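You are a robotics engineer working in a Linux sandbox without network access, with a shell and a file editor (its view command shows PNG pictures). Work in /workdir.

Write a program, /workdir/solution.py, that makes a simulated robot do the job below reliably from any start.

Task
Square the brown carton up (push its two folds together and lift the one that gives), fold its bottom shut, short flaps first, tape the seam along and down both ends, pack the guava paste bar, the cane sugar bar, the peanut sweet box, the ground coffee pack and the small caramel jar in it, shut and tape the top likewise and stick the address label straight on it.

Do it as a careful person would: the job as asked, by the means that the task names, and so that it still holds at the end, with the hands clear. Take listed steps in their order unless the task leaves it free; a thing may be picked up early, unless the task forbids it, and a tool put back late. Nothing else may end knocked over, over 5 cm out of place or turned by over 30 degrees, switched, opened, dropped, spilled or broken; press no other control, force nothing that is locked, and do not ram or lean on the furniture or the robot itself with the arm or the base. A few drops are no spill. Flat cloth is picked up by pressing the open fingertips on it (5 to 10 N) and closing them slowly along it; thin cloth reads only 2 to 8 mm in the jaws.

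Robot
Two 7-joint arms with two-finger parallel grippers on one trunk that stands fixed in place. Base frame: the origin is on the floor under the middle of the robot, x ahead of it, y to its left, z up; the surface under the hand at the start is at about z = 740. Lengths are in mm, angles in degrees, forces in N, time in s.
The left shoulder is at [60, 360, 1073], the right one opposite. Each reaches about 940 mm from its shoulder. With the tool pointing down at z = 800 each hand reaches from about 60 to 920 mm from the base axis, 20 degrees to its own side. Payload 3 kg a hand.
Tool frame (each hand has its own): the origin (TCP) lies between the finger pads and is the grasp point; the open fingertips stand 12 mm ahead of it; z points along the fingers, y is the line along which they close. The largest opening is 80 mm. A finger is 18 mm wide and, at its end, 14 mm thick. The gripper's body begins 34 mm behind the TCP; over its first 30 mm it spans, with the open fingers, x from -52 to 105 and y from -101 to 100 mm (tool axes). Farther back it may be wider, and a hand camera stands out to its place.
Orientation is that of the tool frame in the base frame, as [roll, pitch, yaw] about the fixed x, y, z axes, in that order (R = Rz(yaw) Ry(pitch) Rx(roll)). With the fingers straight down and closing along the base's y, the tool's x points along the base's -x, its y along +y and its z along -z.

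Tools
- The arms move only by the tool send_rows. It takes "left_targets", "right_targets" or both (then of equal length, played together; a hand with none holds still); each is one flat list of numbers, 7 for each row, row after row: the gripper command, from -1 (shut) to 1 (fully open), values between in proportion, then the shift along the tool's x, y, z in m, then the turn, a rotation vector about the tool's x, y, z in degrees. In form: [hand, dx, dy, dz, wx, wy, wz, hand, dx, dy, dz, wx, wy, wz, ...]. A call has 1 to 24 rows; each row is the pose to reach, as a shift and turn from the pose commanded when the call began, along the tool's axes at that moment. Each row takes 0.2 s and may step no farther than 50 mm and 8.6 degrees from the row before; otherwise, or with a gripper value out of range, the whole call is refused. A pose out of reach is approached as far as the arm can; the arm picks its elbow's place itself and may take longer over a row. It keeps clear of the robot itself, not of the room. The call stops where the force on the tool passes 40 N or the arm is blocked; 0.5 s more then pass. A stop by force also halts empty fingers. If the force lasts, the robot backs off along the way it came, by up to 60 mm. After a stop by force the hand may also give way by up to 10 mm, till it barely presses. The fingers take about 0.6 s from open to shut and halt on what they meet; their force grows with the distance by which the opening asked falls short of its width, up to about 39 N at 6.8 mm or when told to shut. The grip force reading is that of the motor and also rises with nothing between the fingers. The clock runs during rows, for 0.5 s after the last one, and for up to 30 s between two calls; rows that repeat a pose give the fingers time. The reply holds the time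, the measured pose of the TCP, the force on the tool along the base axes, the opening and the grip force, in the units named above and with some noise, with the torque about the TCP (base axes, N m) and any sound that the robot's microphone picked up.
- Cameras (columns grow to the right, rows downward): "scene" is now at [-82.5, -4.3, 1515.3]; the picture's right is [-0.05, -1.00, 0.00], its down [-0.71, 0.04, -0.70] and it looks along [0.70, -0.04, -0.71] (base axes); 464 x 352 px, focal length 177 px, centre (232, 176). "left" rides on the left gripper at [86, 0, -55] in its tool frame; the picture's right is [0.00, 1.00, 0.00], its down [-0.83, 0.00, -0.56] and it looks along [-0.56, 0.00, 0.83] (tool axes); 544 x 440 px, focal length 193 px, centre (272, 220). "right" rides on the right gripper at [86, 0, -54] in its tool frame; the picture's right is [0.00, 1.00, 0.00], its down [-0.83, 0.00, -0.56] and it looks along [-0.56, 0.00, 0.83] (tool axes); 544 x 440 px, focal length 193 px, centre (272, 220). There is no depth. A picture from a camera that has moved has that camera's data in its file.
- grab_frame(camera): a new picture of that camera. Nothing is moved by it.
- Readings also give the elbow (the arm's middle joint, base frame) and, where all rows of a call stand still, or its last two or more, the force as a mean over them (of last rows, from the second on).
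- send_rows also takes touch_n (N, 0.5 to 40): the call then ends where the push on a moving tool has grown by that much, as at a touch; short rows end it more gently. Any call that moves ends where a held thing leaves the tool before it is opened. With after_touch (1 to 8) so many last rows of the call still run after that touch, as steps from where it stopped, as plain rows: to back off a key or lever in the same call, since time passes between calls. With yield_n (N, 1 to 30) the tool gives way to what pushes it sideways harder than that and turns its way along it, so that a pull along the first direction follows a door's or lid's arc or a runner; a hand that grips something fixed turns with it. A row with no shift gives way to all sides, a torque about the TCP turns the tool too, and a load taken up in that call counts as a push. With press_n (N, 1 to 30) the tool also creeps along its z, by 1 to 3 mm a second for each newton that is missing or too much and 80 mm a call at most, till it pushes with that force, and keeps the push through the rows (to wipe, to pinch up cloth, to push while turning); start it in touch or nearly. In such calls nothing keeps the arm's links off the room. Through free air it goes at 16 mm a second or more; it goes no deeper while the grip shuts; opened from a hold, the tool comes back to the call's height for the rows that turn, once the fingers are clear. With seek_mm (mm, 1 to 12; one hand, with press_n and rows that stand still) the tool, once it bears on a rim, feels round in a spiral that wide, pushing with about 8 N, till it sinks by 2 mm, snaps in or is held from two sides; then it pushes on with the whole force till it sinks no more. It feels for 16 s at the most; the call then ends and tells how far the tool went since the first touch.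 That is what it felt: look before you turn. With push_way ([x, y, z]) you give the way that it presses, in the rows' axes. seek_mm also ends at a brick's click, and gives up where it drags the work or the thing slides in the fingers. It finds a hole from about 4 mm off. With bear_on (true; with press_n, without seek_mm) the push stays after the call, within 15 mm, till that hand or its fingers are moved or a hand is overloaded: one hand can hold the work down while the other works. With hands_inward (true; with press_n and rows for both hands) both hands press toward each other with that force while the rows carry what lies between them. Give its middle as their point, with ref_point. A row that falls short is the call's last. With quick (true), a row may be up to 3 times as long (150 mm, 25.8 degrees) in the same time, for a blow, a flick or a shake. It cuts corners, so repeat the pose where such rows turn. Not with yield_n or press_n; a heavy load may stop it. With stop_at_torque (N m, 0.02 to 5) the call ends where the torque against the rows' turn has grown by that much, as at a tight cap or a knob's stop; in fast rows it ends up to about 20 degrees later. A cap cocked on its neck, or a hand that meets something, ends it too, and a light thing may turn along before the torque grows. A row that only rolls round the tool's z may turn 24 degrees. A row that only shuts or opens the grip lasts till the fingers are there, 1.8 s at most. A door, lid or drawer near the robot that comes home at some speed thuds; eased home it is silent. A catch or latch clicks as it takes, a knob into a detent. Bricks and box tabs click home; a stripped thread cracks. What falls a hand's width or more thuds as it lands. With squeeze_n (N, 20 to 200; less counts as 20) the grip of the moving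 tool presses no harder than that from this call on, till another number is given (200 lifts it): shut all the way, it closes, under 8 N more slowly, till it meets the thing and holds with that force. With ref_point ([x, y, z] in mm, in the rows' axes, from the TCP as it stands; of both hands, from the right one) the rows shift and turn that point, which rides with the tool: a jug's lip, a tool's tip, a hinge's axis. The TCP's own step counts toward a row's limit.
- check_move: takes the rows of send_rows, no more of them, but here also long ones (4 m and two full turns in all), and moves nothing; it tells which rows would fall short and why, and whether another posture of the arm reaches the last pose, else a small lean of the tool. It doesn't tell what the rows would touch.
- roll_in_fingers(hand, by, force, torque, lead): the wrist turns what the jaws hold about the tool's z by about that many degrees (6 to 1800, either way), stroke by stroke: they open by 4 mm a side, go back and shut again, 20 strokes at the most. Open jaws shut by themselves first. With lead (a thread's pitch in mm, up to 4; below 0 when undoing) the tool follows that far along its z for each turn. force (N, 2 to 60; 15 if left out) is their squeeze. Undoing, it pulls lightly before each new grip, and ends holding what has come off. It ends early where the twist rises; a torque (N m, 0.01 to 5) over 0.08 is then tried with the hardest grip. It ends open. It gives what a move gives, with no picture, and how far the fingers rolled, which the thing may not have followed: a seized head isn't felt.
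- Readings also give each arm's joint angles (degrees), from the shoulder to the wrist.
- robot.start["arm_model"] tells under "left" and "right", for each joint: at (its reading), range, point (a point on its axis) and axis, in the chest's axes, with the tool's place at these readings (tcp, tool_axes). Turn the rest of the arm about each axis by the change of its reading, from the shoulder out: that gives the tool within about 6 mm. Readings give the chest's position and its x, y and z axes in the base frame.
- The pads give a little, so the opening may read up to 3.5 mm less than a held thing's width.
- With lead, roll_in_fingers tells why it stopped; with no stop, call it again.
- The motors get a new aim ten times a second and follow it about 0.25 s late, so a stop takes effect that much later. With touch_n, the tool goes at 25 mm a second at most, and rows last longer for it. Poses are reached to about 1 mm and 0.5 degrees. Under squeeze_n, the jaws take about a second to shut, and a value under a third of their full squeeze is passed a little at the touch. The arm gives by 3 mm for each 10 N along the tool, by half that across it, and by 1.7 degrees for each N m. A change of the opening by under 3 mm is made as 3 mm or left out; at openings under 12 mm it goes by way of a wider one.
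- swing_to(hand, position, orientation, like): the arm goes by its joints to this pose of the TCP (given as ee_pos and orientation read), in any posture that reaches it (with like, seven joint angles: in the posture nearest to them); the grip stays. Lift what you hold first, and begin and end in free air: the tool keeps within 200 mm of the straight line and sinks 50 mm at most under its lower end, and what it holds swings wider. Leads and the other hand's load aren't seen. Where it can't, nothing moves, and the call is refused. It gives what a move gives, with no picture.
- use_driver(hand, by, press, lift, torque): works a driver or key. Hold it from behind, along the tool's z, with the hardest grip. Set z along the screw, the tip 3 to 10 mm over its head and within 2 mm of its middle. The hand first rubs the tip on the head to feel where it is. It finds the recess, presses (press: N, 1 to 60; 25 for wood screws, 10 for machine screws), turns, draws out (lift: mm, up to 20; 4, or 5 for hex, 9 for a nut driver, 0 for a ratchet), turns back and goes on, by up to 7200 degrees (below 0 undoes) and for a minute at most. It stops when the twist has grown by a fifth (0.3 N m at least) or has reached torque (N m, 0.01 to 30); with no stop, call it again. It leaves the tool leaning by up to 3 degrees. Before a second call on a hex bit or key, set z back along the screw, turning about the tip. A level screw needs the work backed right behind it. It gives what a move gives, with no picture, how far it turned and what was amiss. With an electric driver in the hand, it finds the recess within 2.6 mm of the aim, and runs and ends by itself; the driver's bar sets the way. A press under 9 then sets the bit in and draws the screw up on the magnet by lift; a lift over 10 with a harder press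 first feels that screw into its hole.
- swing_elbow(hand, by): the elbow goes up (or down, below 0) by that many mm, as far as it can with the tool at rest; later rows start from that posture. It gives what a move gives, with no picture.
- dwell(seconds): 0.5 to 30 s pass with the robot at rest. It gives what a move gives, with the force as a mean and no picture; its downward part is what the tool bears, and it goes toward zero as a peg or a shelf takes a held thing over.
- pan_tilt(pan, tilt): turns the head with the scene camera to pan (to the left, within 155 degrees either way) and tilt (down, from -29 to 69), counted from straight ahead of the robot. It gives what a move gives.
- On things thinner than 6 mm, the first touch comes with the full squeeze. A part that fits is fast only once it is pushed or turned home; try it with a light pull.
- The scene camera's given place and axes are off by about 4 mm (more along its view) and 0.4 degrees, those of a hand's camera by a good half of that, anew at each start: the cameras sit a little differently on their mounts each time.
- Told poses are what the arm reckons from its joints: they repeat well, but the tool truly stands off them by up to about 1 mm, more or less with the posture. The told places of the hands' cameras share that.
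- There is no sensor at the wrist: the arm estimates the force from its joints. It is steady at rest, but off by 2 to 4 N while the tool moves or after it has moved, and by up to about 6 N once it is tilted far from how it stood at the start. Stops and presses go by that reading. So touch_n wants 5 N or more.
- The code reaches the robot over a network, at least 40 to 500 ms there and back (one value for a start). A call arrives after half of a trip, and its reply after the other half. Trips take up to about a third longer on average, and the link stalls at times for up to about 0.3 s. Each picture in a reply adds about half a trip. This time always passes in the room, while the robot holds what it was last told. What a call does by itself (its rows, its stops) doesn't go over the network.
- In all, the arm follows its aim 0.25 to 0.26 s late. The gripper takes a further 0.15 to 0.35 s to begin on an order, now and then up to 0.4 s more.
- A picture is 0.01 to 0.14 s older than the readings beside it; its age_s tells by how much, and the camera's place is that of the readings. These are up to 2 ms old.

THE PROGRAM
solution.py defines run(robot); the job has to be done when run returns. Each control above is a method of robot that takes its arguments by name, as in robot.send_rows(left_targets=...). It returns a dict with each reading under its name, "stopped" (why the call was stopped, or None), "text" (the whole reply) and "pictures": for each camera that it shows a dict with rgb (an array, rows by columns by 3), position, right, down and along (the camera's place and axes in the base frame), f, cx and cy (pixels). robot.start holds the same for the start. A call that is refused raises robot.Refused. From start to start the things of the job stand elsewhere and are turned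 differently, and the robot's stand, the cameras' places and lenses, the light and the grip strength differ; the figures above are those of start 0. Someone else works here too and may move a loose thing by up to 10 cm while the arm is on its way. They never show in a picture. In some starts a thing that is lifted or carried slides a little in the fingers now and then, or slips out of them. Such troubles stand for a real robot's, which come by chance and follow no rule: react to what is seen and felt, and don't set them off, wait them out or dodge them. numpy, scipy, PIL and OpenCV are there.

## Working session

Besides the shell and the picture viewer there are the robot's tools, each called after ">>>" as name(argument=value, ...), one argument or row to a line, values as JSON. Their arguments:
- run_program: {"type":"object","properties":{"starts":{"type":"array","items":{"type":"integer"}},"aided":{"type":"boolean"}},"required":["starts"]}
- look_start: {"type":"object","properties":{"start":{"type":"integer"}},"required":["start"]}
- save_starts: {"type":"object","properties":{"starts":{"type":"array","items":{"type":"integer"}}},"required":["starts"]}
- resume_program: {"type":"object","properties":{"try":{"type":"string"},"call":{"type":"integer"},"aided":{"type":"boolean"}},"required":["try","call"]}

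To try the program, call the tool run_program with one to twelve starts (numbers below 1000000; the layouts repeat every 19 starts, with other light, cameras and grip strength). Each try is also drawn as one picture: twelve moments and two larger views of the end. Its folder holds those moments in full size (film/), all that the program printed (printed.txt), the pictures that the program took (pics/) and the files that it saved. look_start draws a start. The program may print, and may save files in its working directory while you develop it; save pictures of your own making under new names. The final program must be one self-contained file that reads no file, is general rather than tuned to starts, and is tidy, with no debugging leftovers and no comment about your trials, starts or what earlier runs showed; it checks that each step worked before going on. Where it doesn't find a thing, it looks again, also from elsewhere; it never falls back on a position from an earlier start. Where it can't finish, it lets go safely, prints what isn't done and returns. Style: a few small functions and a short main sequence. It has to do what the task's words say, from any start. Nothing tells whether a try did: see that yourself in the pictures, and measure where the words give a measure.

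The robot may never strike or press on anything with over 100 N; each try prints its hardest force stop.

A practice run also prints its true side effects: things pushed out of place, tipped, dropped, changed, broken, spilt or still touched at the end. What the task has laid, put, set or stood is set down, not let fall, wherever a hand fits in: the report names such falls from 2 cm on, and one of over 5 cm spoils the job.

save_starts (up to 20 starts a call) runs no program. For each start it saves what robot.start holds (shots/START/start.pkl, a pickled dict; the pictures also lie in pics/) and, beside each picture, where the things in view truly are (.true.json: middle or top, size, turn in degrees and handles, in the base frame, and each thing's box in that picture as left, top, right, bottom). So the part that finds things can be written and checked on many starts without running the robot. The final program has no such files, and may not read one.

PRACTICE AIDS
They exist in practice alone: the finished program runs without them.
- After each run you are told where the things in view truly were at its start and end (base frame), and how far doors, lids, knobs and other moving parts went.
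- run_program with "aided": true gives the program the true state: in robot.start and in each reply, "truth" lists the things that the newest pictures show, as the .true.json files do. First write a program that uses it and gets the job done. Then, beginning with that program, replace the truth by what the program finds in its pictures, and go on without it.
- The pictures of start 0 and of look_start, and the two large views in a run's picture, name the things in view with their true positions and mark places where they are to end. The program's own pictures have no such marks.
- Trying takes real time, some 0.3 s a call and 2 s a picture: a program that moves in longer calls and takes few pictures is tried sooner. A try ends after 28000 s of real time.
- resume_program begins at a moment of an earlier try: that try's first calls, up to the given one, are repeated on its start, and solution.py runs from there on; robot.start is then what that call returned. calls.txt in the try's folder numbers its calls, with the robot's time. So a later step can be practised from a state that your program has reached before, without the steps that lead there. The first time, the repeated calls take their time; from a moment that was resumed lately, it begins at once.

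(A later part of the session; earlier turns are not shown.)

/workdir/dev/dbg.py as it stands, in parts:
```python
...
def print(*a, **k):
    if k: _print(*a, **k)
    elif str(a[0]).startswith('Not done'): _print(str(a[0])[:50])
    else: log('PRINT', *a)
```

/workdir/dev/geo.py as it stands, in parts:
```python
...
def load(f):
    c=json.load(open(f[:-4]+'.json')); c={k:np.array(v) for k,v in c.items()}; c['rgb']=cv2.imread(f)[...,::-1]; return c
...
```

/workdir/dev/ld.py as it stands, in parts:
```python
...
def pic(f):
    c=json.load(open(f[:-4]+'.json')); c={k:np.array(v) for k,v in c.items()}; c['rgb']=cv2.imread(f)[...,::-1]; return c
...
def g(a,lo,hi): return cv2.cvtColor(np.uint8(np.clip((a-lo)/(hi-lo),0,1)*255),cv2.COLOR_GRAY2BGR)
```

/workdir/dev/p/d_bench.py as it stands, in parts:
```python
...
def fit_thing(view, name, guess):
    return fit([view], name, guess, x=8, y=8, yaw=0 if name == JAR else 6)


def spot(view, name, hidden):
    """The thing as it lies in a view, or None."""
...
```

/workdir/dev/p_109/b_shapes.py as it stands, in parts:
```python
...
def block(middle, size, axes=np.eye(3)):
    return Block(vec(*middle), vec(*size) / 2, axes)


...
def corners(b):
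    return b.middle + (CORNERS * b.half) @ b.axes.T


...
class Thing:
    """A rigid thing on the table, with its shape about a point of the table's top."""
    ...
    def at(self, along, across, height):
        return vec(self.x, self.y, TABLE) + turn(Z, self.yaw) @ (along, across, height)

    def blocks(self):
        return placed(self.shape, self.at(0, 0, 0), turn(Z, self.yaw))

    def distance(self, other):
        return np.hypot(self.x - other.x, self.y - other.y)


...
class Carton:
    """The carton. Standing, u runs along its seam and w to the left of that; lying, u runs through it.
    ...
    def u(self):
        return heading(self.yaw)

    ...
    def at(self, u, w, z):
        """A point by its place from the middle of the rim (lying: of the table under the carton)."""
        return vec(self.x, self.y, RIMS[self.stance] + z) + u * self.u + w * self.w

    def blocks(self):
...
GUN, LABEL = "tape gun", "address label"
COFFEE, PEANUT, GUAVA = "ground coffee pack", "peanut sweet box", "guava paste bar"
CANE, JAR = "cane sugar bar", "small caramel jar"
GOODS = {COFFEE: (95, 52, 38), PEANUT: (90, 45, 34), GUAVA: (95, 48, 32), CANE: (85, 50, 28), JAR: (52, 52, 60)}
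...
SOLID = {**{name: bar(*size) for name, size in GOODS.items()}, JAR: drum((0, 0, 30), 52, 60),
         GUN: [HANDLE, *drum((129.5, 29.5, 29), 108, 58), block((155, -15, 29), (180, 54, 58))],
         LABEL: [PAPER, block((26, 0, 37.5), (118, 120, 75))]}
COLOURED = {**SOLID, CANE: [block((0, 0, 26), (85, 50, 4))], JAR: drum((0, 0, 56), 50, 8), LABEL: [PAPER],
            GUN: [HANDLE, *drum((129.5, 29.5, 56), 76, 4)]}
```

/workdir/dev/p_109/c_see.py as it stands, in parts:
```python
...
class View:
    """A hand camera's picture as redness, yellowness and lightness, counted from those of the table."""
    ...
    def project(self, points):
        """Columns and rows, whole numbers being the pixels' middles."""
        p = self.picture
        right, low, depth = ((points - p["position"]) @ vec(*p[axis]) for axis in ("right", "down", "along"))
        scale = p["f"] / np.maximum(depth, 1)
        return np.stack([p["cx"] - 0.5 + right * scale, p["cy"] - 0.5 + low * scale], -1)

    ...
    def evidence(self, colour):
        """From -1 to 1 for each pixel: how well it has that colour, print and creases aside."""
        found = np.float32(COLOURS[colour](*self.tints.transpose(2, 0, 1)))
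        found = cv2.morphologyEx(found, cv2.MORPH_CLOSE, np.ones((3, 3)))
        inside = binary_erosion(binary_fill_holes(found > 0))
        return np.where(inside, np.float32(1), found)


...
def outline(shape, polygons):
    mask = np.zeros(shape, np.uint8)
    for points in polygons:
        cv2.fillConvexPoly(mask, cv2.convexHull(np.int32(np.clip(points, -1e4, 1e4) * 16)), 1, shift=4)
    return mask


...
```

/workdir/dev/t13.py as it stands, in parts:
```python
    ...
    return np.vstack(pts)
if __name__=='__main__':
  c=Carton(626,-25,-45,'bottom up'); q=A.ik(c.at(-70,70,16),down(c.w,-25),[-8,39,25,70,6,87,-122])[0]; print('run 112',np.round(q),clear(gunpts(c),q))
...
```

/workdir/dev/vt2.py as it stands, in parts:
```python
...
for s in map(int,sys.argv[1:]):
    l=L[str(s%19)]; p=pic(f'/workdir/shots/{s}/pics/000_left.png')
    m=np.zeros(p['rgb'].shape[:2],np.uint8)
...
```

```bash
cd /workdir/dev; cat p/h_flip.py p/i_pack.py p/j_label.py p/k_main.py; cat dbg.py; cat bld.py
```

```text
# ---------------------------------------------------------------- turning the carton over

def round_corners(x, y, z, yaw, apart):
    """Both hands' open fingers round two opposite upright edges of the carton."""
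    def way(side):
        out = -side * heading(yaw - 45)
        return vec(x, y, z) + side * turn(Z, yaw) @ vec(-120, 88.5, 0) + (apart - 16) * out, down(out), 50
    return {hand: way(side) for hand, side in SIDES.items()}


def on_end_walls(x, y, z, roll_, apart):
    """Both hands' fingertips on the end walls of the carton, which lies along y and is rolled about it."""
    c, s = cs(np.interp(roll_, (0, 180), (8, -8)))

    def way(out):
        R = turn(Y, roll_) @ frame(-c * out - s * Z, s * out - c * Z)
        return vec(x, y, z) + (123.6 + 9 * abs(s) + apart) * out - 12 * R[:, 2], R, 80
    return {hand: way(side * Y) for hand, side in SIDES.items()}


def carry_between(bench, hold, places, squeeze):
    """Close in on the carton with both hands, take it through the places and let go."""
    bench.move(**hold(*places[0], 18))
    bench.move(**hold(*places[0], 5), step=8)
    bench.move(**hold(*places[0], -squeeze), step=2.5)
    for start, end in zip(places, places[1:]):
        bench.move(**in_turn(*(hold(*place, -squeeze) for place in np.linspace(start, end, 7)[1:])), step=20, swivel=6)
    bench.move(**hold(*places[-1], 18), step=6)
    bench.move(**hold(*places[-1][:2], 1030, places[-1][3], 18))


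def shift_carton(bench, x, y, yaw):
    """Slide the carton, its upper flaps folded in, along the table."""
    carton, z = bench.carton, RIMS[bench.carton.stance] - 10
    for hand, (p, R, _) in round_corners(carton.x, carton.y, 1030, carton.yaw, 18).items():
        bench.swing(hand, p, R)
    bench.move(**round_corners(carton.x, carton.y, z + 73, carton.yaw, 18))
    carry_between(bench, round_corners, [(carton.x, carton.y, z, carton.yaw), (x, y, z, yaw)], 1)
    bench.carton = replace(carton, x=x, y=y, yaw=yaw)


def turn_over(bench):
    carton = bench.carton

    def clearance(spot):
        hands = [*on_end_walls(*spot, 848, 0, 25).values(), *on_end_walls(*spot, 821, 180, 18).values()]
        footprint = block((*spot, TABLE + 10), (2 * SIDE, 2 * END + 30, 20))
        return min(room(hands, bench.obstacles()), gap(skin(footprint), bench.obstacles()))

    x, y = roomiest([(x, y) for y in nearest_first(carton.y, -130, 130, 10) for x in (630, 612)], clearance, 5)
    shift_carton(bench, x, y, -90)
    bench.move(**on_end_walls(x, y, 1020, 0, 25))
    carry_between(bench, on_end_walls, [(x, y, z, roll_) for z, roll_ in (
        (848, 0), (950, 0), (950, 90), (950, 180), (840, 180), (821, 180))], 6)
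    bench.carton = Carton(x, y, -90, "upright")
    bench.measure_carton()


def move_to_work_spot(bench):
    """Lead the open carton by its right long flap."""
    carton, goal = bench.carton, replace(bench.carton, **work_spot(bench))

    def pinch(share, height):
        there = replace(carton, **{name: np.interp(share, (0, 1), (getattr(carton, name), getattr(goal, name)))
                                   for name in ("x", "y", "yaw")})
        return there.at(0, -SIDE, height), down(there.u)

    bench.park("left")
    bench.swing("right", *pinch(0, 190))
    bench.move(right=[(*pinch(0, 135), 40), pinch(0, 65)])
    bench.grip("right", 0)
    bench.move(right=[pinch(share, 67) for share in np.linspace(0, 1, 9)], step=12)
    bench.grip("right", 40)
    bench.move(right=pinch(1, 190))
    bench.carton = goal
    carton = bench.measure_carton()
    require(np.hypot(carton.x - goal.x, carton.y - goal.y) < 15, "the carton has not come along")


# ---------------------------------------------------------------- packing

# The flattest bars lie at the ends, where the short flaps dip in as they are folded.
Slot = namedtuple("Slot", "u w z pitches roll facing")
SLOTS = {GUAVA: Slot(64, -14, -52, (10,), -28, 1), CANE: Slot(-64, -14, -54, (10,), 28, 1),
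         PEANUT: Slot(0, 27, -66, (31,), 0, 1), COFFEE: Slot(0, 27, -28, (26, 18, 38), 0, 1),
         JAR: Slot(0, -51, -41, (31,), 0, -1)}
ANY_STYLE = [(twist + half, pitch, roll) for roll in (0, 10, -10, 20, -20) for twist in (0, 15, -15, 30, -30)
             for pitch in (26, 10, 38) for half in (0, 180)]


def goods_grasp(name, thing, twist, pitch, roll=0):
    _, width, height = GOODS[name]
    opening = min(80, width + (28 if twist % 180 and name != JAR else 20))
    return thing.at(0, 0, height - (pitch > 12) * 4), down(heading(thing.yaw + twist), pitch, roll), opening


def best_grasp(bench, name, thing, styles):
    """The twist, pitch and roll with which to take a thing, and the room that this leaves."""
    def clearance(style):
        return bench.grasp_room("left", goods_grasp(name, thing, *style), bench.around(name))

    style = roomiest(styles, clearance, 4)
    return style, clearance(style)


def packing_styles(name):
    return [(twist, pitch) for pitch in SLOTS[name].pitches for twist in range(0, 360, 20 if name == JAR else 180)]


def lift_goods(bench, name, style):
    bench.take("left", bench.approach("left", name, lambda thing: goods_grasp(name, thing, *style)), GOODS[name][1])
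    bench.shift("left", 40 * Z, step=12)


def set_down(bench, name, p):
    bench.move(left=(p + 60 * Z,))
    bench.lower("left", p)
    bench.grip("left", GOODS[name][1] + 10)
    bench.shift("left", 200 * Z)


def work_clearance(bench):
    """A function that tells how far blocks keep from where the carton is going to be worked on."""
    area = skin(block((610, work_spot(bench)["y"] + 140, TABLE), (280, 200, 10)), 20)
    if bench.carton.stance != "lying":
        return partial(gap, area)
    flat = flat_spot(bench.obstacles(*GOODS))
    return lambda blocks: min(gap(area, blocks), flat_clearance(flat, blocks) - 9)


def bring_into_the_open(bench, name, neighbours_too=True):
    """Take a thing in whatever way it can be taken, and put it where the hand has room."""
    thing, from_work = bench.things[name], work_clearance(bench)
    style, free = best_grasp(bench, name, thing, ANY_STYLE)
    others = [other for other in GOODS if other != name and other in bench.things]
    if free < 0 and others and neighbours_too:
        bring_into_the_open(bench, min(others, key=lambda other: thing.distance(bench.things[other])), False)
        style, _ = best_grasp(bench, name, thing, ANY_STYLE)

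    def clearance(spot):
        body, = replace(spot, shape=bar(*GOODS[name])).blocks()
        free = min(gap(skin(body), bench.obstacles(name)) - 15, from_work([body]) - 10)
        if free < 0:
            return free - 50
        return min(free, *(best_grasp(bench, name, spot, [(0, pitch)])[1] for pitch in (style[1], SLOTS[name].pitches[0])))

    spots = [replace(thing, x=x, y=y, yaw=yaw) for x, y, yaw in product(range(600, 790, 30), range(250, 620, 30), (0, 90))]
    spot = roomiest(sorted(spots, key=thing.distance), clearance, 12)
    lift_goods(bench, name, style)
    p, R, _ = goods_grasp(name, spot, 0, style[1])
    bench.shift("left", 50 * Z)
    bench.carry("left", p + 90 * Z, R)
    set_down(bench, name, p)
    bench.find(name)


def make_room(bench):
    from_work = work_clearance(bench)
    for name in sorted(GOODS, key=lambda name: -bench.things[name].y):
        if from_work(replace(bench.things[name], shape=SOLID[name]).blocks()) < 0:
            bring_into_the_open(bench, name)


def pack(bench, name):
    carton, slot = bench.carton, SLOTS[name]
    bench.find(name)
    if best_grasp(bench, name, bench.things[name], packing_styles(name))[1] < 1:
        bring_into_the_open(bench, name)
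    style, _ = best_grasp(bench, name, bench.things[name], packing_styles(name))
    lift_goods(bench, name, style)
    p, R = carton.at(slot.u, slot.w, slot.z), down(slot.facing * carton.w, style[1], slot.facing * slot.roll)
    bench.move(left=lifted(bench.aim["left"]))
    bench.swing("left", vec(640, carton.y + 280, 1000), down(Y, style[1]))
    bench.move(left=(vec(*p[:2], 990), R))
    set_down(bench, name, p)
    del bench.things[name]
# ---------------------------------------------------------------- the label

def along_label(way, slope, aside):
    """Pointing along a level direction and down by slope, one finger above the other, the wrist swung aside."""
    c, s = cs(slope)
    return frame(c * way - s * Z, np.cross(Z, way)) @ turn(Y, aside)


def take_label(bench):
    """Pinch the end that overhangs the feeder and peel the label off. Gives how far the wrist is aside."""
    bench.park("left")
    bench.find(LABEL)
    label = bench.things[LABEL]
    aside = np.interp(label.yaw - bearing(label.at(0, 0, 0) - SHOULDERS["right"]), (-10, 46), (48, 16))
    p, R, opening = bench.approach("right", LABEL, lambda label: (
        label.at(-49, 0, 86), along_label(heading(label.yaw), 40, aside), 30), [-25, 20, 0, 115, 80, 55, -14])
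    back = -37 * heading(bench.things[LABEL].yaw)
    bench.move(right=[(p + back + 60 * Z, R), (p + back,)])
    bench.move(right=(p,), step=8)
    bench.grip("right", 0)
    bench.shift("right", 27 * Z, step=6)
    bench.move(right=[(p + 0.2 * back + 77 * Z,), (p + back + 140 * Z,)], step=9)
    return aside


def lay_label(bench, aside):
    """Touch down the label's free end, lay it about that end and draw the fingers out."""
    carton = bench.carton
    R, end = along_label(carton.u, 55, aside), carton.at(57, -42, 1)

    def held(slope, length):
        c, s = cs(slope)
        return end + length * (s * Z - c * carton.u), R

    bench.shift("right", 100 * Z)
    bench.swing("right", vec(640, -300, 1080), down(-Y))
    bench.swing("right", *raised(held(64, 120), 90), [-5, 17, 38, 120, -100, 22, -120])
    bench.move(right=held(64, 120), step=10)
    bench.move(right=[held(63, 110), held(45, 110), held(30, 108), held(19, 106)], step=6)
    bench.grip("right", 16)
    p = bench.aim["right"][0]
    bench.move(right=[(p - 20 * carton.u + 3 * Z,), (p - 50 * carton.u + 13 * Z,)], step=4)
    bench.shift("right", 100 * Z - 30 * carton.u, step=10)


def press_label_on(bench):
    """Dab it all over, since rubbing would drag the carton along."""
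    carton = bench.carton
    R = down(-carton.u)
    bench.swing("right", carton.at(48, -42, 140), R)
    for opening, first in ((10, 47), (44, -47)):
        for u in np.linspace(first, -first, 6):
            bench.move(right=[(carton.at(u, -42, 24), R, opening)] * 2)
            bench.press("right", 8, -Z, rows=7)
            bench.shift("right", 12 * Z)
    bench.shift("right", 120 * Z)


def check_label(bench):
    carton = bench.carton
    bench.swing("right", carton.at(0, -42, 200) - 40 * X, down(-X))
    x, y, z = carton.at(0, -42, 2)
    label, share = fit_thing(bench.view("right"), LABEL, Thing(x, y, carton.yaw, [PAPER._replace(middle=(z - TABLE) * Z)]))
    require(share > 0.85, "the label is not on the carton")
    require(abs(label.yaw - carton.yaw) < 6, "the label is not straight")


def place_label(bench):
    lay_label(bench, take_label(bench))


def stick_label(bench):
    press_label_on(bench)
    check_label(bench)


# ---------------------------------------------------------------- the job

def survey(bench):
    bench.park()
    bench.find_flat_carton()
    bench.find(GUN, LABEL)
    bench.find(*GOODS)


def let_go(bench):
    """Put what a hand still holds back where it was taken, and bring both hands up and away."""
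    for hand in ("right", "left"):
        p, R = bench.pose(hand)
        bench.aim[hand] = (p, R, bench.aim[hand][2])
        holds = bench.aim[hand][2] == 0 and bench.width(hand) > 15
        if not holds:
            bench.grip(hand, max(bench.aim[hand][2], 30))
        bench.withdraw(hand)
        if holds:
            p, R, opening = bench.taken
            bench.carry(hand, vec(*p[:2], 1080), R)
            bench.move(**{hand: (p + 30 * Z,)})
            bench.lower(hand, p)
            bench.grip(hand, opening)
            bench.shift(hand, 230 * Z)
        bench.park(hand)


def attempt(bench, title, step):
    """Do a step, and after trouble look at the carton afresh and do it again. True once it is done."""
    for tries in range(8):
        try:
            if tries:
                let_go(bench)
                if bench.carton and bench.carton.stance != "lying":
                    bench.measure_carton()
            step(bench)
            return True
        except (Failed, bench.robot.Refused) as trouble:
            print(f"Trouble at '{title}': {trouble}")
    return False


STEPS = [("find the things", survey), ("make room", make_room),
         ("square the carton up", square_up), ("stand it bottom up", stand_up),
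         ("spread the long bottom flaps", spread_long_flaps), ("fold the short bottom flaps", shut_short_flaps),
         ("fold the long bottom flaps", shut_long_flaps), ("tape the bottom", tape_shut),
         ("turn the carton over", turn_over), ("set it straight", move_to_work_spot),
         ("spread the long top flaps", spread_long_flaps), ("spread the short top flaps", spread_short_flaps),
         *((f"pack the {name}", partial(pack, name=name)) for name in SLOTS),
         ("fold the short top flaps", shut_short_flaps), ("fold the long top flaps", shut_long_flaps),
         ("tape the top", tape_shut), ("lay the label on it", place_label), ("press the label on", stick_label),
         ("put the gun back", return_gun), ("clear the hands", Bench.park)]


def run(robot):
    bench = Bench(robot)
    for number, (title, step) in enumerate(STEPS):
        if not attempt(bench, title, step):
            print("Not done: " + "; ".join(title for title, _ in STEPS[number:-1]))
            attempt(bench, "let go", let_go)
            return




# ================================================================ dev only
import time, traceback, pickle, json
np.set_printoptions(precision=0, suppress=True, linewidth=200)
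_log = open('log.txt', 'w'); _truth = {}; _n = [0]
def log(*a): print(*a, file=_log, flush=True)
def _i(v): return '[' + ' '.join('%d' % round(x) for x in v) + ']'
def _note(r):
    for t in r.get('truth', []): _truth[t['name']] = t
def _angles():
    o = []
    for n, t in sorted(_truth.items()):
        if 'now' in t and 'back wall' not in n and 'right wall' not in n and abs(t['now']) > .6: o.append(''.join(w[0] for w in n.split()[2:]) + '=%d' % round(t['now']))
    return ' '.join(o)
_call = Arms.call
def call(self, tool, hands, **a):
    who = [f.name for f in traceback.extract_stack()[:-1] if f.name not in ('go','_run_code','_run_module_as_main','run_path','_run_module_code','call','play','move','shift','<genexpr>','run','<module>','wrapped','attempt')][-2:]
    try: return _call(self, tool, hands, **a)
    finally:
        l = self.last; _note(l)
        extra = [x[:170] for x in l['text'].split('\n') if any(w in x for w in ('stopped in', 'out of reach', 'leant', 'heard'))]
        log(f"  {_n[0]} t{l['t']:.0f} {'>'.join(who)}", *[f"{h[0]}{_i(l[h+'_ee_pos'])} F{_i(l[h+'_force'])} w{l[h+'_width']:.1f}" + (f" q{_i(l[h+'_joint angles'])}" if tool != 'send_rows' else '') for h in hands or ['right']], *extra)
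        if TRACE and any(w in TRACE for w in who):
            _note(self.robot.grab_frame(camera='scene')); t=_truth.get('brown carton inside'); w=_truth.get('brown carton back wall'); c=self.carton; loc=lambda p: _i(turn(Z,-c.yaw)@(vec(*p)-c.at(0,0,0))); log('      TR', loc(t['top']), loc(w['centre']), t['yaw'], 'tilt', t.get('tilt'), _angles())
Arms.call = call
_views = []
def view(self, hand):
    r = self.robot.grab_frame(camera=hand); _note(r); v = View(r['pictures'][hand]); v.n = _n[0]; v.hand = hand; return v
Bench.view = view
_fit = fit
def fit(views, colour, thing, **strides):
    t0 = time.time(); out, share = _fit(views, colour, thing, **strides); ims = []
    for v in views:
        im = np.ascontiguousarray(v.picture['rgb'][..., ::-1]).copy()
        m = outline(im.shape[:2], [v.project(corners(b)) for b in out.blocks()])
        cv2.drawContours(im, cv2.findContours(m, cv2.RETR_LIST, cv2.CHAIN_APPROX_NONE)[0], -1, (0, 255, 0), 1); ims.append(im[:330])
    if colour == 'card': pickle.dump(([{k: x for k, x in v.picture.items()} for v in views], thing.__dict__, out.__dict__, {k: t for k, t in _truth.items() if 'carton' in k}), open(f'fit{views[0].n:03d}.pkl', 'wb'))
    if colour == "card": cv2.imwrite(f'fit{views[0].n:03d}_{colour[:5]}.jpg', np.hstack(ims))
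    if colour == 'card':
        msg = f"{out.stance} {out.x:.0f} {out.y:.0f} {out.yaw:.1f} c{out.corner:.0f} flaps {_i((out.near, out.far, out.left, out.right))}"
        t = _truth.get('brown carton inside'); w = _truth.get('brown carton back wall')
        if t: msg += f" | true in {_i(t['top'])} yaw {t['yaw']} bw {_i(w['centre']) if w else ''} {_angles()}"
    else:
        msg = f"{out.x:.0f} {out.y:.0f} {out.yaw:.0f}"
        t = next((t for n, t in _truth.items() if colour in n and 'goal' not in n), None)
        if t:
            c = t['handles'][0] if colour == GUN else t['centre']; per = 360 if colour == GUN else 180
            dy = (out.yaw - t['yaw'] - 90 * (colour == LABEL) + per / 2) % per - per / 2
            msg += f" | err {out.x - c[0]:.1f} {out.y - c[1]:.1f} {dy * (colour != JAR):.1f} tilt {t['tilt']}"
    log(f"FIT {views[0].n} {colour[:8]} {share:.2f} {msg}")
    return out, share
Bench.fit = None
_begun = set()
_plain = [(t, s) for t, s in STEPS]
def _wrap(i, title, step):
    def wrapped(bench):
        log(f"STEP {i} {title} n={_n[0]} t={bench.last['t']:.0f}")
        pickle.dump((_n[0], {k: (t.x, t.y, t.yaw) for k, t in bench.things.items()}, bench.carton and bench.carton.__dict__, bench.gun_place and (bench.gun_place.x, bench.gun_place.y, bench.gun_place.yaw)), open(f'state{i}.pkl' if i not in _begun else f'state{i}_{_n[0]}.pkl', 'wb')); _begun.add(i)
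        try: return step(bench)
        except Exception as e:
            log('FAIL', i, title, type(e).__name__, str(e)[:200], '@', '>'.join(f.name for f in traceback.extract_tb(e.__traceback__)[1:]))
            for c in ('scene', 'left', 'right'): _note(bench.robot.grab_frame(camera=c))
            log('   ', _angles()); raise
    return wrapped
STEPS = [(t, _wrap(i, t, s)) for i, (t, s) in enumerate(_plain)][FIRST:LAST]
_init = Bench.__init__
def init(self, robot):
    class Counted:
        start, Refused = {**MODEL, **robot.start}, robot.Refused
        def __getattr__(_, name):
            def f(**a):
                _n[0] += 1; return getattr(robot, name)(**a)
            return f
    _init(self, Counted())
    if STATE:
        _n[0], things, carton, gun = STATE
        self.things = {k: Thing(*v, COLOURED[k]) for k, v in things.items()}
        self.carton = carton and Carton(**carton); self.gun_place = gun and Thing(*gun, COLOURED[GUN])
Bench.__init__ = init
_run = run
def run(robot):
    try: _run(robot)
    except (Failed, robot.Refused) as e: print('ended:', str(e)[:100])
def _tell(cls, name):
    f = getattr(cls, name)
    def g(self, *a):
        v = f(self, *a); log(f'FELT {name} {v:.1f}'); return v
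    setattr(cls, name, g)
_tell(Roller, 'feel_wall'); _tell(Roller, 'feel_top')
_taped = taped
def taped(*a):
    v = _taped(*a); log(f'FELT taped {v:.2f}'); return v
_print = print
def print(*a, **k):
    if k: _print(*a, **k)
    elif str(a[0]).startswith('Not done'): _print(str(a[0])[:50])
    else: log('PRINT', *a)
#!/usr/bin/env python3
# bld.py            -> final program;  bld.py dev [last] [run first]  -> with logging, steps first..last
import os,sys,glob,pickle,py_compile
src=''.join(open(f).read().rstrip('\n')+'\n\n\n' for f in sorted(glob.glob('/workdir/dev/p/*.py'))).rstrip('\n')+'\n'
a=sys.argv[1:]
if a:
    last=int(a[1]) if len(a)>1 else 99; first=0; state=None
    if len(a)>2:
        first=int(a[3]); d=(glob.glob('/workdir/runs/'+a[2].replace('_','_start')) if '_' in a[2] else glob.glob(f'/workdir/runs/{a[2]}_*'))[0]; state=pickle.load(open(f'{d}/state{first}.pkl','rb')); print('resume',d.split('/')[-1],'call',state[0])
    S=pickle.load(open('/workdir/shots/0/start.pkl','rb')); M={k:S[k] for k in ('arm_model','chest position')}
    src+=f'\nTRACE={os.environ.get("TRACE","").split()!r}\nMODEL={M!r}\nFIRST,LAST,STATE={first},{last+1},{state!r}\n'+open('/workdir/dev/dbg.py').read()
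open('/workdir/solution.py','w').write(src); py_compile.compile('/workdir/solution.py',doraise=True); print('built',src.count('\n'),'lines')
```

```bash
cd /workdir/dev; cat ../runs/117_start102/log.txt | cut -c1-220; cat ed.py ld.py ev.py | head -120
```

```text
STEP 6 fold the long bottom flaps n=94 t=203
  95 t205 fold_long_flaps>swing l[690 139 1098] F[0 -1 0] w49.8 q[10 23 9 83 4 77 -113]
  96 t207 fold_long_flaps>swing r[504 -83 1096] F[0 0 -1] w50.2 q[30 -10 1 129 4 52 -21]
  97 t209 shut_long_flaps>fold_long_flaps l[666 111 992] F[1 -2 0] w80.0
  98 t211 shut_long_flaps>fold_long_flaps l[668 111 932] F[2 0 1] w79.6
  99 t213 fold_long_flaps>fold r[504 -85 948] F[0 -1 -1] w50.2
  100 t217 fold_long_flaps>fold l[668 111 933] F[2 0 4] w79.8 r[573 0 1008] F[-1 -1 -1] w50.2
  101 t220 fold_long_flaps>fold l[667 111 933] F[1 0 3] w79.8 r[594 22 976] F[-1 0 4] w50.2
  102 t222 fold_long_flaps>fold l[667 110 933] F[1 -1 2] w79.8 r[600 30 944] F[0 1 5] w50.4
  103 t224 shut_long_flaps>fold_long_flaps l[690 138 1056] F[2 -1 0] w80.0
  104 t226 fold_long_flaps>fold l[748 208 947] F[2 -3 1] w49.8
  105 t230 fold_long_flaps>fold l[677 124 1009] F[3 -2 1] w49.8 r[600 30 943] F[-1 -1 4] w50.2
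  106 t232 fold_long_flaps>fold l[658 100 974] F[1 0 6] w49.8 r[600 30 944] F[0 0 4] w50.2
  107 t235 fold_long_flaps>fold l[652 93 945] F[2 -2 6] w49.8 r[600 30 944] F[0 0 4] w50.2
  108 t238 shut_long_flaps>fold_long_flaps l[687 180 1098] F[2 -1 1] w49.8 r[520 -19 1097] F[0 0 -1] w50.2
  109 t240 measure_carton>swing l[600 281 1190] F[1 -2 -1] w49.8 q[-3 -4 4 108 23 77 -94]
  110 t242 measure_carton>swing r[600 -158 1190] F[-1 1 -1] w50.2 q[21 -2 -7 106 22 72 -82]
FIT 111 card 0.98 bottom up 618 64 -40.7 c92 flaps [91 91 38 50] | true in [616 61 921] yaw 139.0 bw [558 -4 876] bbf=51 btf=2 fbf=35 ftf=1 lbf=87 lw=89 rbf=88
def sub(f,a,b):
    f='/workdir/dev/p/'+[x for x in __import__('os').listdir('/workdir/dev/p') if x.startswith(f)][0]
    s=open(f).read(); assert s.count(a)==1,(f,a[:60],s.count(a)); open(f,'w').write(s.replace(a,b))
def fn(f,name,new):
    "replace top-level def/class"
    import re
    f='/workdir/dev/p/'+[x for x in __import__('os').listdir('/workdir/dev/p') if x.startswith(f)][0]
    s=open(f).read(); m=re.search(r'^(def|class) '+name+r'\b.*?(?=^\S|\Z)',s,re.S|re.M); assert m,name
    open(f,'w').write(s[:m.start()]+(new.strip('\n')+'\n\n\n' if new else '')+s[m.end():])
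import sys,json,glob,time
for f in sorted(glob.glob('/workdir/dev/p/*.py')): exec(open(f).read())
np.set_printoptions(precision=2,suppress=True,linewidth=200)
def pic(f):
    c=json.load(open(f[:-4]+'.json')); c={k:np.array(v) for k,v in c.items()}; c['rgb']=cv2.imread(f)[...,::-1]; return c
def V(run,n): return View(pic(glob.glob(f'/workdir/runs/{run}_*/pics/{n:03d}_*.png')[0]))
def g(a,lo,hi): return cv2.cvtColor(np.uint8(np.clip((a-lo)/(hi-lo),0,1)*255),cv2.COLOR_GRAY2BGR)
from ld import *
import pickle
pics,g0,c,t=pickle.load(open(glob.glob('/workdir/runs/'+sys.argv[1])[0],'rb')); ims=[]
for p in pics:
    v=View(p); ims.append(g(v.evidence('card'),-1,1)[60:,120:424])
for p in pics:
    v=View(p); ims.append(g(v.tints[...,1]-.35*v.tints[...,0],-.1,.4)[60:,120:424])
cv2.imwrite('/tmp/u.png',np.hstack(ims))
```

```bash
cd /workdir/dev; ls ../runs/114_start104/pics | head -20; grep -n "FIT\|FAIL" ../runs/114_start104/log.txt | head -30 | cut -c1-150; ls ../shots | tr '\n' ' '; python3 -c "
import json;print(json.load(open('/workdir/shots/1000/pics/000_left.true.json'))['things'][0])"
```

```text
000_left.json
000_left.png
000_right.json
000_right.png
000_scene.json
000_scene.png
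003_left.json
003_left.png
004_right.json
004_right.png
005_right.json
005_right.png
006_left.json
006_left.png
009_left.json
009_left.png
012_left.json
012_left.png
014_left.json
014_left.png
4:FIT 3 card 0.99 lying 708 42 -0.6 c2 flaps [0 0 0 0] | true in [665 125 828] yaw -90.0 bw [710 -45 752] lw=2
5:FIT 5 tape gun 0.83 632 -285 2 | err 0.5 2.0 -0.5 tilt 0
6:FIT 5 address  0.99 695 -434 0 | err 0.0 0.8 0.0 tilt 0
7:FIT 6 ground c 0.91 740 460 68 | err 1.0 2.2 -0.5 tilt 0
8:FIT 6 peanut s 0.47 868 470 -83 | err 2.2 0.0 -0.7 tilt 0
9:FIT 6 peanut s 0.47 868 470 97 | err 2.5 0.0 -1.0 tilt 0
10:FIT 6 peanut s 0.08 606 366 32 | err -260.0 -103.8 -65.8 tilt 0
11:FIT 6 guava pa 0.63 671 319 -86 | err 0.8 1.0 -1.2 tilt 0
12:FIT 6 guava pa 0.50 596 -244 -50 | err -74.0 -562.0 35.0 tilt 0
13:FIT 6 guava pa 0.63 671 319 94 | err 0.8 1.0 -1.2 tilt 0
14:FIT 6 cane sug 0.95 768 335 -37 | err -0.5 2.2 0.0 tilt 0
15:FIT 6 small ca 0.62 824 458 0 | err 257.2 92.0 -0.0 tilt 0
16:FIT 6 small ca 0.62 824 458 0 | err 257.2 92.0 -0.0 tilt 0
17:FIT 6 small ca 0.13 586 354 0 | err 19.0 -12.0 -0.0 tilt 0
19:FIT 8 peanut s 0.98 867 472 -81 | err 1.2 1.5 0.9 tilt 0
20:FIT 8 guava pa 0.98 671 320 -86 | err 1.0 2.0 -1.1 tilt 0
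21:FIT 8 small ca 0.25 568 368 0 | err 0.5 2.5 -0.0 tilt 0
22:FIT 8 small ca 1.00 838 467 0 | err 271.2 101.0 -0.0 tilt 0
23:FIT 8 small ca 1.00 838 488 0 | err 271.0 122.5 -0.0 tilt 0
25:FIT 10 small ca 0.04 608 353 0 | err 41.0 -13.0 -0.0 tilt 0
26:FIT 10 small ca 0.53 831 452 0 | err 264.0 86.2 -0.0 tilt 0
27:FIT 10 small ca 0.53 831 452 0 | err 264.0 86.2 -0.0 tilt 0
29:FIT 12 small ca 0.18 574 362 0 | err 7.0 -4.0 -0.0 tilt 0
30:FIT 12 small ca 1.00 836 466 0 | err 268.5 99.5 -0.0 tilt 0
31:FIT 12 small ca 1.00 836 466 0 | err 268.5 99.5 -0.0 tilt 0
32:FAIL 0 find the things Failed not to be seen: small caramel jar @ survey>find
45:FIT 26 card 0.99 lying 708 42 -0.6 c2 flaps [0 0 0 0] | true in [665 125 828] yaw -90.0 bw [710 -45 752] lw=2
46:FIT 28 tape gun 0.82 630 -284 1 | err -0.5 2.8 -0.9 tilt 0
47:FIT 28 address  0.99 694 -434 1 | err -0.5 0.8 0.6 tilt 0
48:FIT 29 ground c 0.91 740 460 68 | err 1.0 1.8 -0.1 tilt 0
0 1 10 1000 1001 1002 1003 1004 1005 1006 1007 1008 1009 1010 1011 1012 1013 1014 1015 1016 1017 1018 1019 11 12 13 14 15 16 17 18 2 3 4 5 6 7 8 9 {'name': 'brown carton', 'centre': [664.0, 110.0, 742.0], 'size': [240.0, 101.0, 4.0], 'yaw': -76.0, 'tilt': 0, 'foot_top_z': [740.0, 743.0], 'box': [168, 160, 195, 206]}
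```

```bash
cd /workdir/dev; python3 -c "
import cv2,numpy as np
a=[cv2.imread(f'/workdir/runs/{r}/pics/{n}_left.png')[:300,100:480] for r,n in (('114_start104','006'),('114_start104','009'),('114_start107','006'))]
cv2.imwrite('/tmp/u.png',cv2.resize(np.hstack(a),None,fx=1.3,fy=1.3))"
```

```text
(no output)
```

View /tmp/u.png

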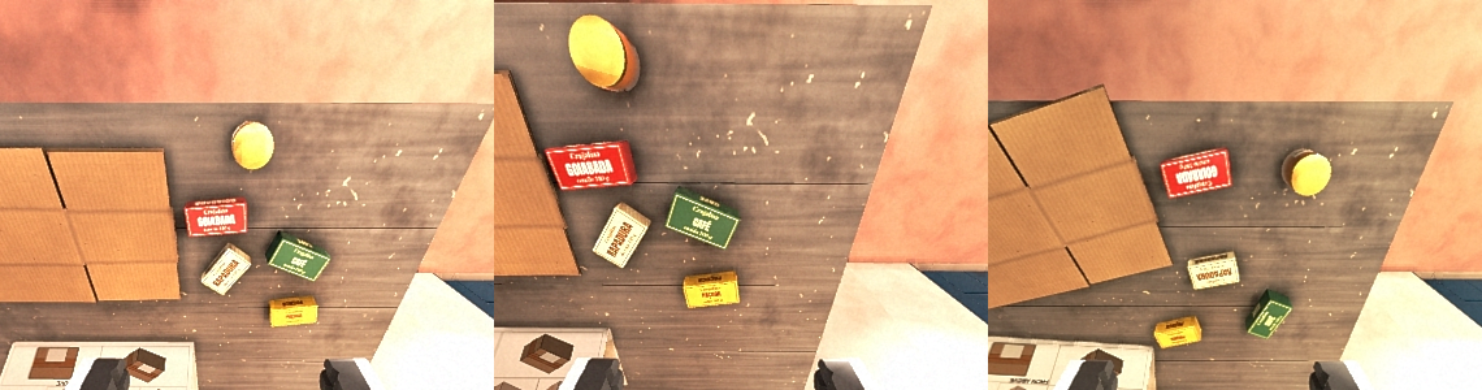

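```bash
cd /workdir/dev; python3 -c "
import json;l=json.load(open('lay.json'));print(type(l),len(l)); k=list(l)[0] if isinstance(l,dict) else 0; print(k,str(l[k])[:900])"; ls ../runs | tail -45 | tr '\n' ' '; ls ../runs/114_start104; du -sh ../runs; df -h /workdir | tail -1
```

```text
<class 'dict'> 19
0 {'flat': [710.0, -10.0, 0.0], 'guava': [575.0, 258.0, -54.0], 'cane': [755.0, 309.0, -83.0], 'peanut': [847.0, 295.0, 52.0], 'coffee': [794.0, 488.0, 75.0], 'jar': [665.0, 386.0, -84.0], 'label': [695.0, -485.0, 0.0], 'gun': [631.0, -337.0, 2.0]}
095_start0 096_start0 097_start0 098_start0 099_start0 100_start0 101_start0 102_start0 103_start0 104_start0 105_start14 105_start21 105_start26 105_start8 106_start12 106_start14 106_start15 106_start21 106_start5 106_start8 107_start12 107_start24 107_start27 107_start33 108_start12 108_start27 108_start33 109_start100 109_start101 109_start96 109_start97 109_start98 109_start99 110_start101 111_start101 112_start100 113_start100 114_start102 114_start103 114_start104 114_start105 114_start106 114_start107 115_start105 117_start102 calls.txt
film
film.png
fit003.pkl
fit003_card.jpg
fit026.pkl
fit026_card.jpg
fit049.pkl
fit049_card.jpg
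fit072.pkl
fit072_card.jpg
fit095.pkl
fit095_card.jpg
fit118.pkl
fit118_card.jpg
fit141.pkl
fit141_card.jpg
fit164.pkl
fit164_card.jpg
log.txt
pics
printed.txt
solution.py
state0.pkl
state0_115.pkl
state0_138.pkl
state0_161.pkl
state0_23.pkl
state0_46.pkl
state0_69.pkl
state0_92.pkl
2.5G	../runs
/dev/vda        252G  4.0G   78G   5% /
```

```bash
cd /workdir/dev; cat > vis.py <<'E'
from ld import *
import re,os
from multiprocessing import Pool
LAY=json.load(open('lay.json'))
KEY={COFFEE:'coffee',PEANUT:'peanut',GUAVA:'guava',CANE:'cane',JAR:'jar',GUN:'gun',LABEL:'label'}
def cases():
    out=[];seen=set()
    for d in sorted(glob.glob('/workdir/runs/1*_start*'),reverse=True):
        s=int(d.split('start')[1])
        if s in seen or not os.path.exists(d+'/pics/006_left.png') or not os.path.exists(d+'/pics/005_right.png') or not os.path.exists(d+'/pics/003_left.png'): continue
        if abs(json.load(open(d+'/pics/006_left.json'))['position'][2]-1155)>8: continue
        seen.add(s); out+= [(s,d+'/pics/006_left.png'),(s,d+'/pics/005_right.png')]
    if 'shots' in sys.argv:
        for d in glob.glob('/workdir/shots/*'):
            out+=[(int(d.split('/')[-1]),d+'/pics/000_left.png')]
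    return out
def one(c):
    s,f=c; v=View(pic(f)); L=LAY[str(s%19)]; hidden=Carton(*L['flat'],'lying',2).blocks(); res=[]
    for n in (GOODS if 'left' in f else (GUN,LABEL)):
        t=L[KEY[n]]; tt=Thing(*t,COLOURED[n])
        px=v.project(np.vstack([corners(b) for b in tt.blocks()]))
        if px.min()<0 or px[:,0].max()>543 or px[:,1].max()>v.tints.shape[0]: continue
        th=spot(v,n,hidden)
        if th: hidden=hidden+replace(th,shape=SOLID[n]).blocks()
        _,share=fit_thing(v,n,tt)
        res.append((s,f.split('/')[2],KEY[n],round(share,2),None if th is None else round(th.distance(tt),1)))
    return res
if __name__=='__main__':
    R=sum(Pool(2).map(one,cases()),[])
    for k in KEY.values():
        r=[x for x in R if x[2]==k]; sh=np.array([x[3] for x in r])
        if len(r): print(k,len(r),'share',np.percentile(sh,[0,10,50]),'err50/max',np.percentile([x[4] for x in r if x[4] is not None],[50,90]),'bad',[(x[0],x[1][0],x[3],x[4]) for x in r if x[4] is None or x[4]>12])
E
time python3 vis.py shots
```

```text
coffee 28 share [0.67 0.79 0.87] err50/max [2.15 4.16] bad []
peanut 21 share [0.47 0.95 0.97] err50/max [3.1 5.9] bad [(104, 'r', 0.47, None), (6, 's', 0.96, np.float64(637.1))]
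guava 48 share [0.63 0.7  0.93] err50/max [3.   5.06] bad [(104, 'r', 0.63, np.float64(661.6)), (101, 'r', 0.74, np.float64(476.3)), (1019, 's', 0.65, np.float64(703.3)), (13, 's', 0.64, None), (7, 's', 0.7, np.float64(648.7)), (16, 's', 0.66, None), (1, 's', 0.69, None)]
cane 40 share [0.93 0.94 0.96] err50/max [2.75 4.35] bad []
jar 42 share [0.13 0.79 0.92] err50/max [2.05 5.06] bad [(107, 'r', 0.21, None), (104, 'r', 0.13, None), (12, 'r', 0.57, np.float64(704.6))]
gun 16 share [0.82 0.82 0.85] err50/max [ 2.95 24.2 ] bad [(107, 'r', 0.85, np.float64(43.5)), (12, 'r', 0.82, np.float64(42.9))]
label 14 share [0.98 0.99 1.  ] err50/max [2.6  4.82] bad []
real	0m27.007s
user	0m43.234s
sys	0m0.587s
```

```bash
cd /workdir/dev; cat > vis2.py <<'E'
from ld import *
LAY=json.load(open('lay.json'))
KEY={COFFEE:'coffee',PEANUT:'peanut',GUAVA:'guava',CANE:'cane',JAR:'jar',GUN:'gun',LABEL:'label'}
N={v:k for k,v in KEY.items()}
cols=[]
for a in sys.argv[1:]:
    s,k=a.split(':'); s=int(s); n=N[k]
    f=f'/workdir/shots/{s}/pics/000_left.png' if k[-1]=='S' or not glob.glob(f'/workdir/runs/1*_start{s}/pics/006_left.png') else sorted(glob.glob(f'/workdir/runs/1*_start{s}/pics/'+('005_right.png' if n in(GUN,LABEL) else '006_left.png')))[-1]
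    p=pic(f); v=View(p); t=Thing(*LAY[str(s%19)][k],COLOURED[n]); c=v.project(t.at(0,0,30)).astype(int); r=40
    sl=np.s_[max(0,c[1]-r):c[1]+r,max(0,c[0]-r):c[0]+r]
    ims=[np.ascontiguousarray(p['rgb'][...,::-1])[sl],g(v.evidence(n),-1,1)[sl]]
    cols.append(np.vstack([cv2.resize(i,(200,200),interpolation=cv2.INTER_NEAREST) for i in ims]))
    print(a,p['rgb'][c[1]-2:c[1]+3,c[0]-2:c[0]+3].reshape(-1,3).mean(0),v.tints[c[1]-2:c[1]+3,c[0]-2:c[0]+3].reshape(-1,3).mean(0))
cv2.imwrite('/tmp/u.png',np.hstack(cols))
E
python3 vis2.py 104:guava 101:guava 1019:guava 13:guava 104:peanut 104:jar 12:jar 107:gun
```

```text
104:guava [247.08 230.12 214.72] [-0.15 -0.13  0.5 ]
101:guava [250.2  225.32 199.8 ] [-0.03 -0.03  0.89]
1019:guava [235.08 195.72 180.12] [ 0.02 -0.12  0.65]
13:guava [246.44 207.72 188.68] [ 0.04 -0.11  0.45]
104:peanut [243.8  206.16  78.88] [-0.06  0.74  0.08]
104:jar [254.48 254.52 143.76] [-0.24  0.36  0.34]
12:jar [228.4  206.68  98.56] [-0.1   0.52  0.44]
107:gun [131.36 102.32  82.4 ] [ 0.05  0.   -0.01]
```

View /tmp/u.png

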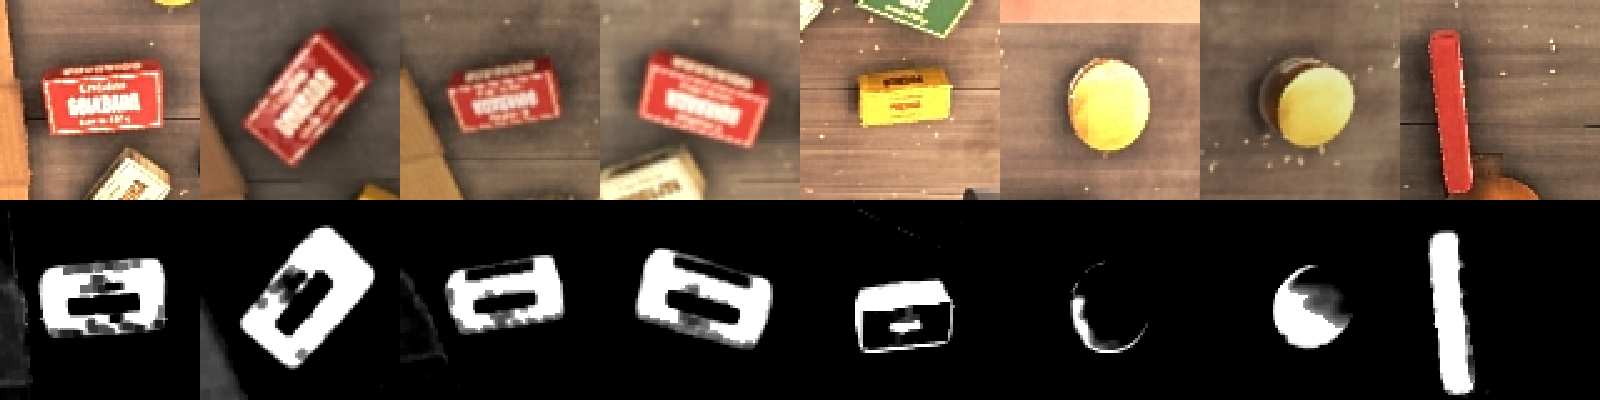

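```bash
cd /workdir/dev; cat > vis3.py <<'E'
from vis import *
def two(c):
    s,f=c; p=pic(f); v=View(p); L=LAY[str(s%19)]; res=[]
    for n in (GOODS if 'left' in f else (GUN,LABEL)):
        tt=Thing(*L[KEY[n]],COLOURED[n])
        px=v.project(np.vstack([corners(b) for b in tt.blocks()]))
        if px.min()<0 or px[:,0].max()>543 or px[:,1].max()>v.tints.shape[0]: continue
        m=binary_erosion(outline(v.tints.shape[:2],[v.project(corners(b)) for b in tt.blocks()]),iterations=2)
        res.append((KEY[n],v.tints[m],p['rgb'][:m.shape[0]][m],s))
    m=binary_erosion(outline(v.tints.shape[:2],[v.project(corners(b)) for b in Carton(*L['flat'],'lying',2).blocks()]),iterations=4)
    res.append(('card',v.tints[m][::20],p['rgb'][:m.shape[0]][m][::20],s))
    m=outline(v.tints.shape[:2],[v.project(corners(block((740,0,740),(420,1280,1))))])
    m[outline(m.shape,[v.project(corners(b._replace(half=b.half+15))) for b in Carton(*L['flat'],'lying',2).blocks()+[b for n in KEY for b in Thing(*L[KEY[n]],SOLID[n]).blocks()]])>0]=0
    res.append(('table',v.tints[m>0][::40],p['rgb'][:m.shape[0]][m>0][::40],s))
    return res
if __name__=='__main__':
    R=sum(Pool(2).map(two,cases()),[])
    import pickle; pickle.dump(R,open('/tmp/tints.pkl','wb'))
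    im=np.full((700,1400,3),255,np.uint8)
    C=dict(table=(150,150,150),card=(40,90,150),coffee=(0,140,0),peanut=(0,190,255),guava=(0,0,255),cane=(255,150,0),jar=(200,0,200),label=(0,0,0))
    for k,c in C.items():
        t=np.vstack([r[1][::max(1,len(r[1])//60)] for r in R if r[0]==k and len(r[1])])
        for r_,y,l in t:
            cv2.circle(im,(int(250+r_*300),int(560-y*300)),1,c,-1); cv2.circle(im,(int(1000+l*250),int(560-y*300)),1,c,-1)
    for v in np.arange(-1,2,.2):
        cv2.putText(im,'%.1f'%v,(int(240+v*300),690),0,.35,(0,0,0)) if v<1.5 else 0; cv2.putText(im,'%.1f'%v,(2,int(564-v*300)),0,.35,(0,0,0)); cv2.putText(im,'%.1f'%v,(int(990+v*250),690),0,.35,(0,0,0))
    cv2.imwrite('/tmp/u.png',im)
E
python3 vis3.py shots
```

```text
(no output)
```

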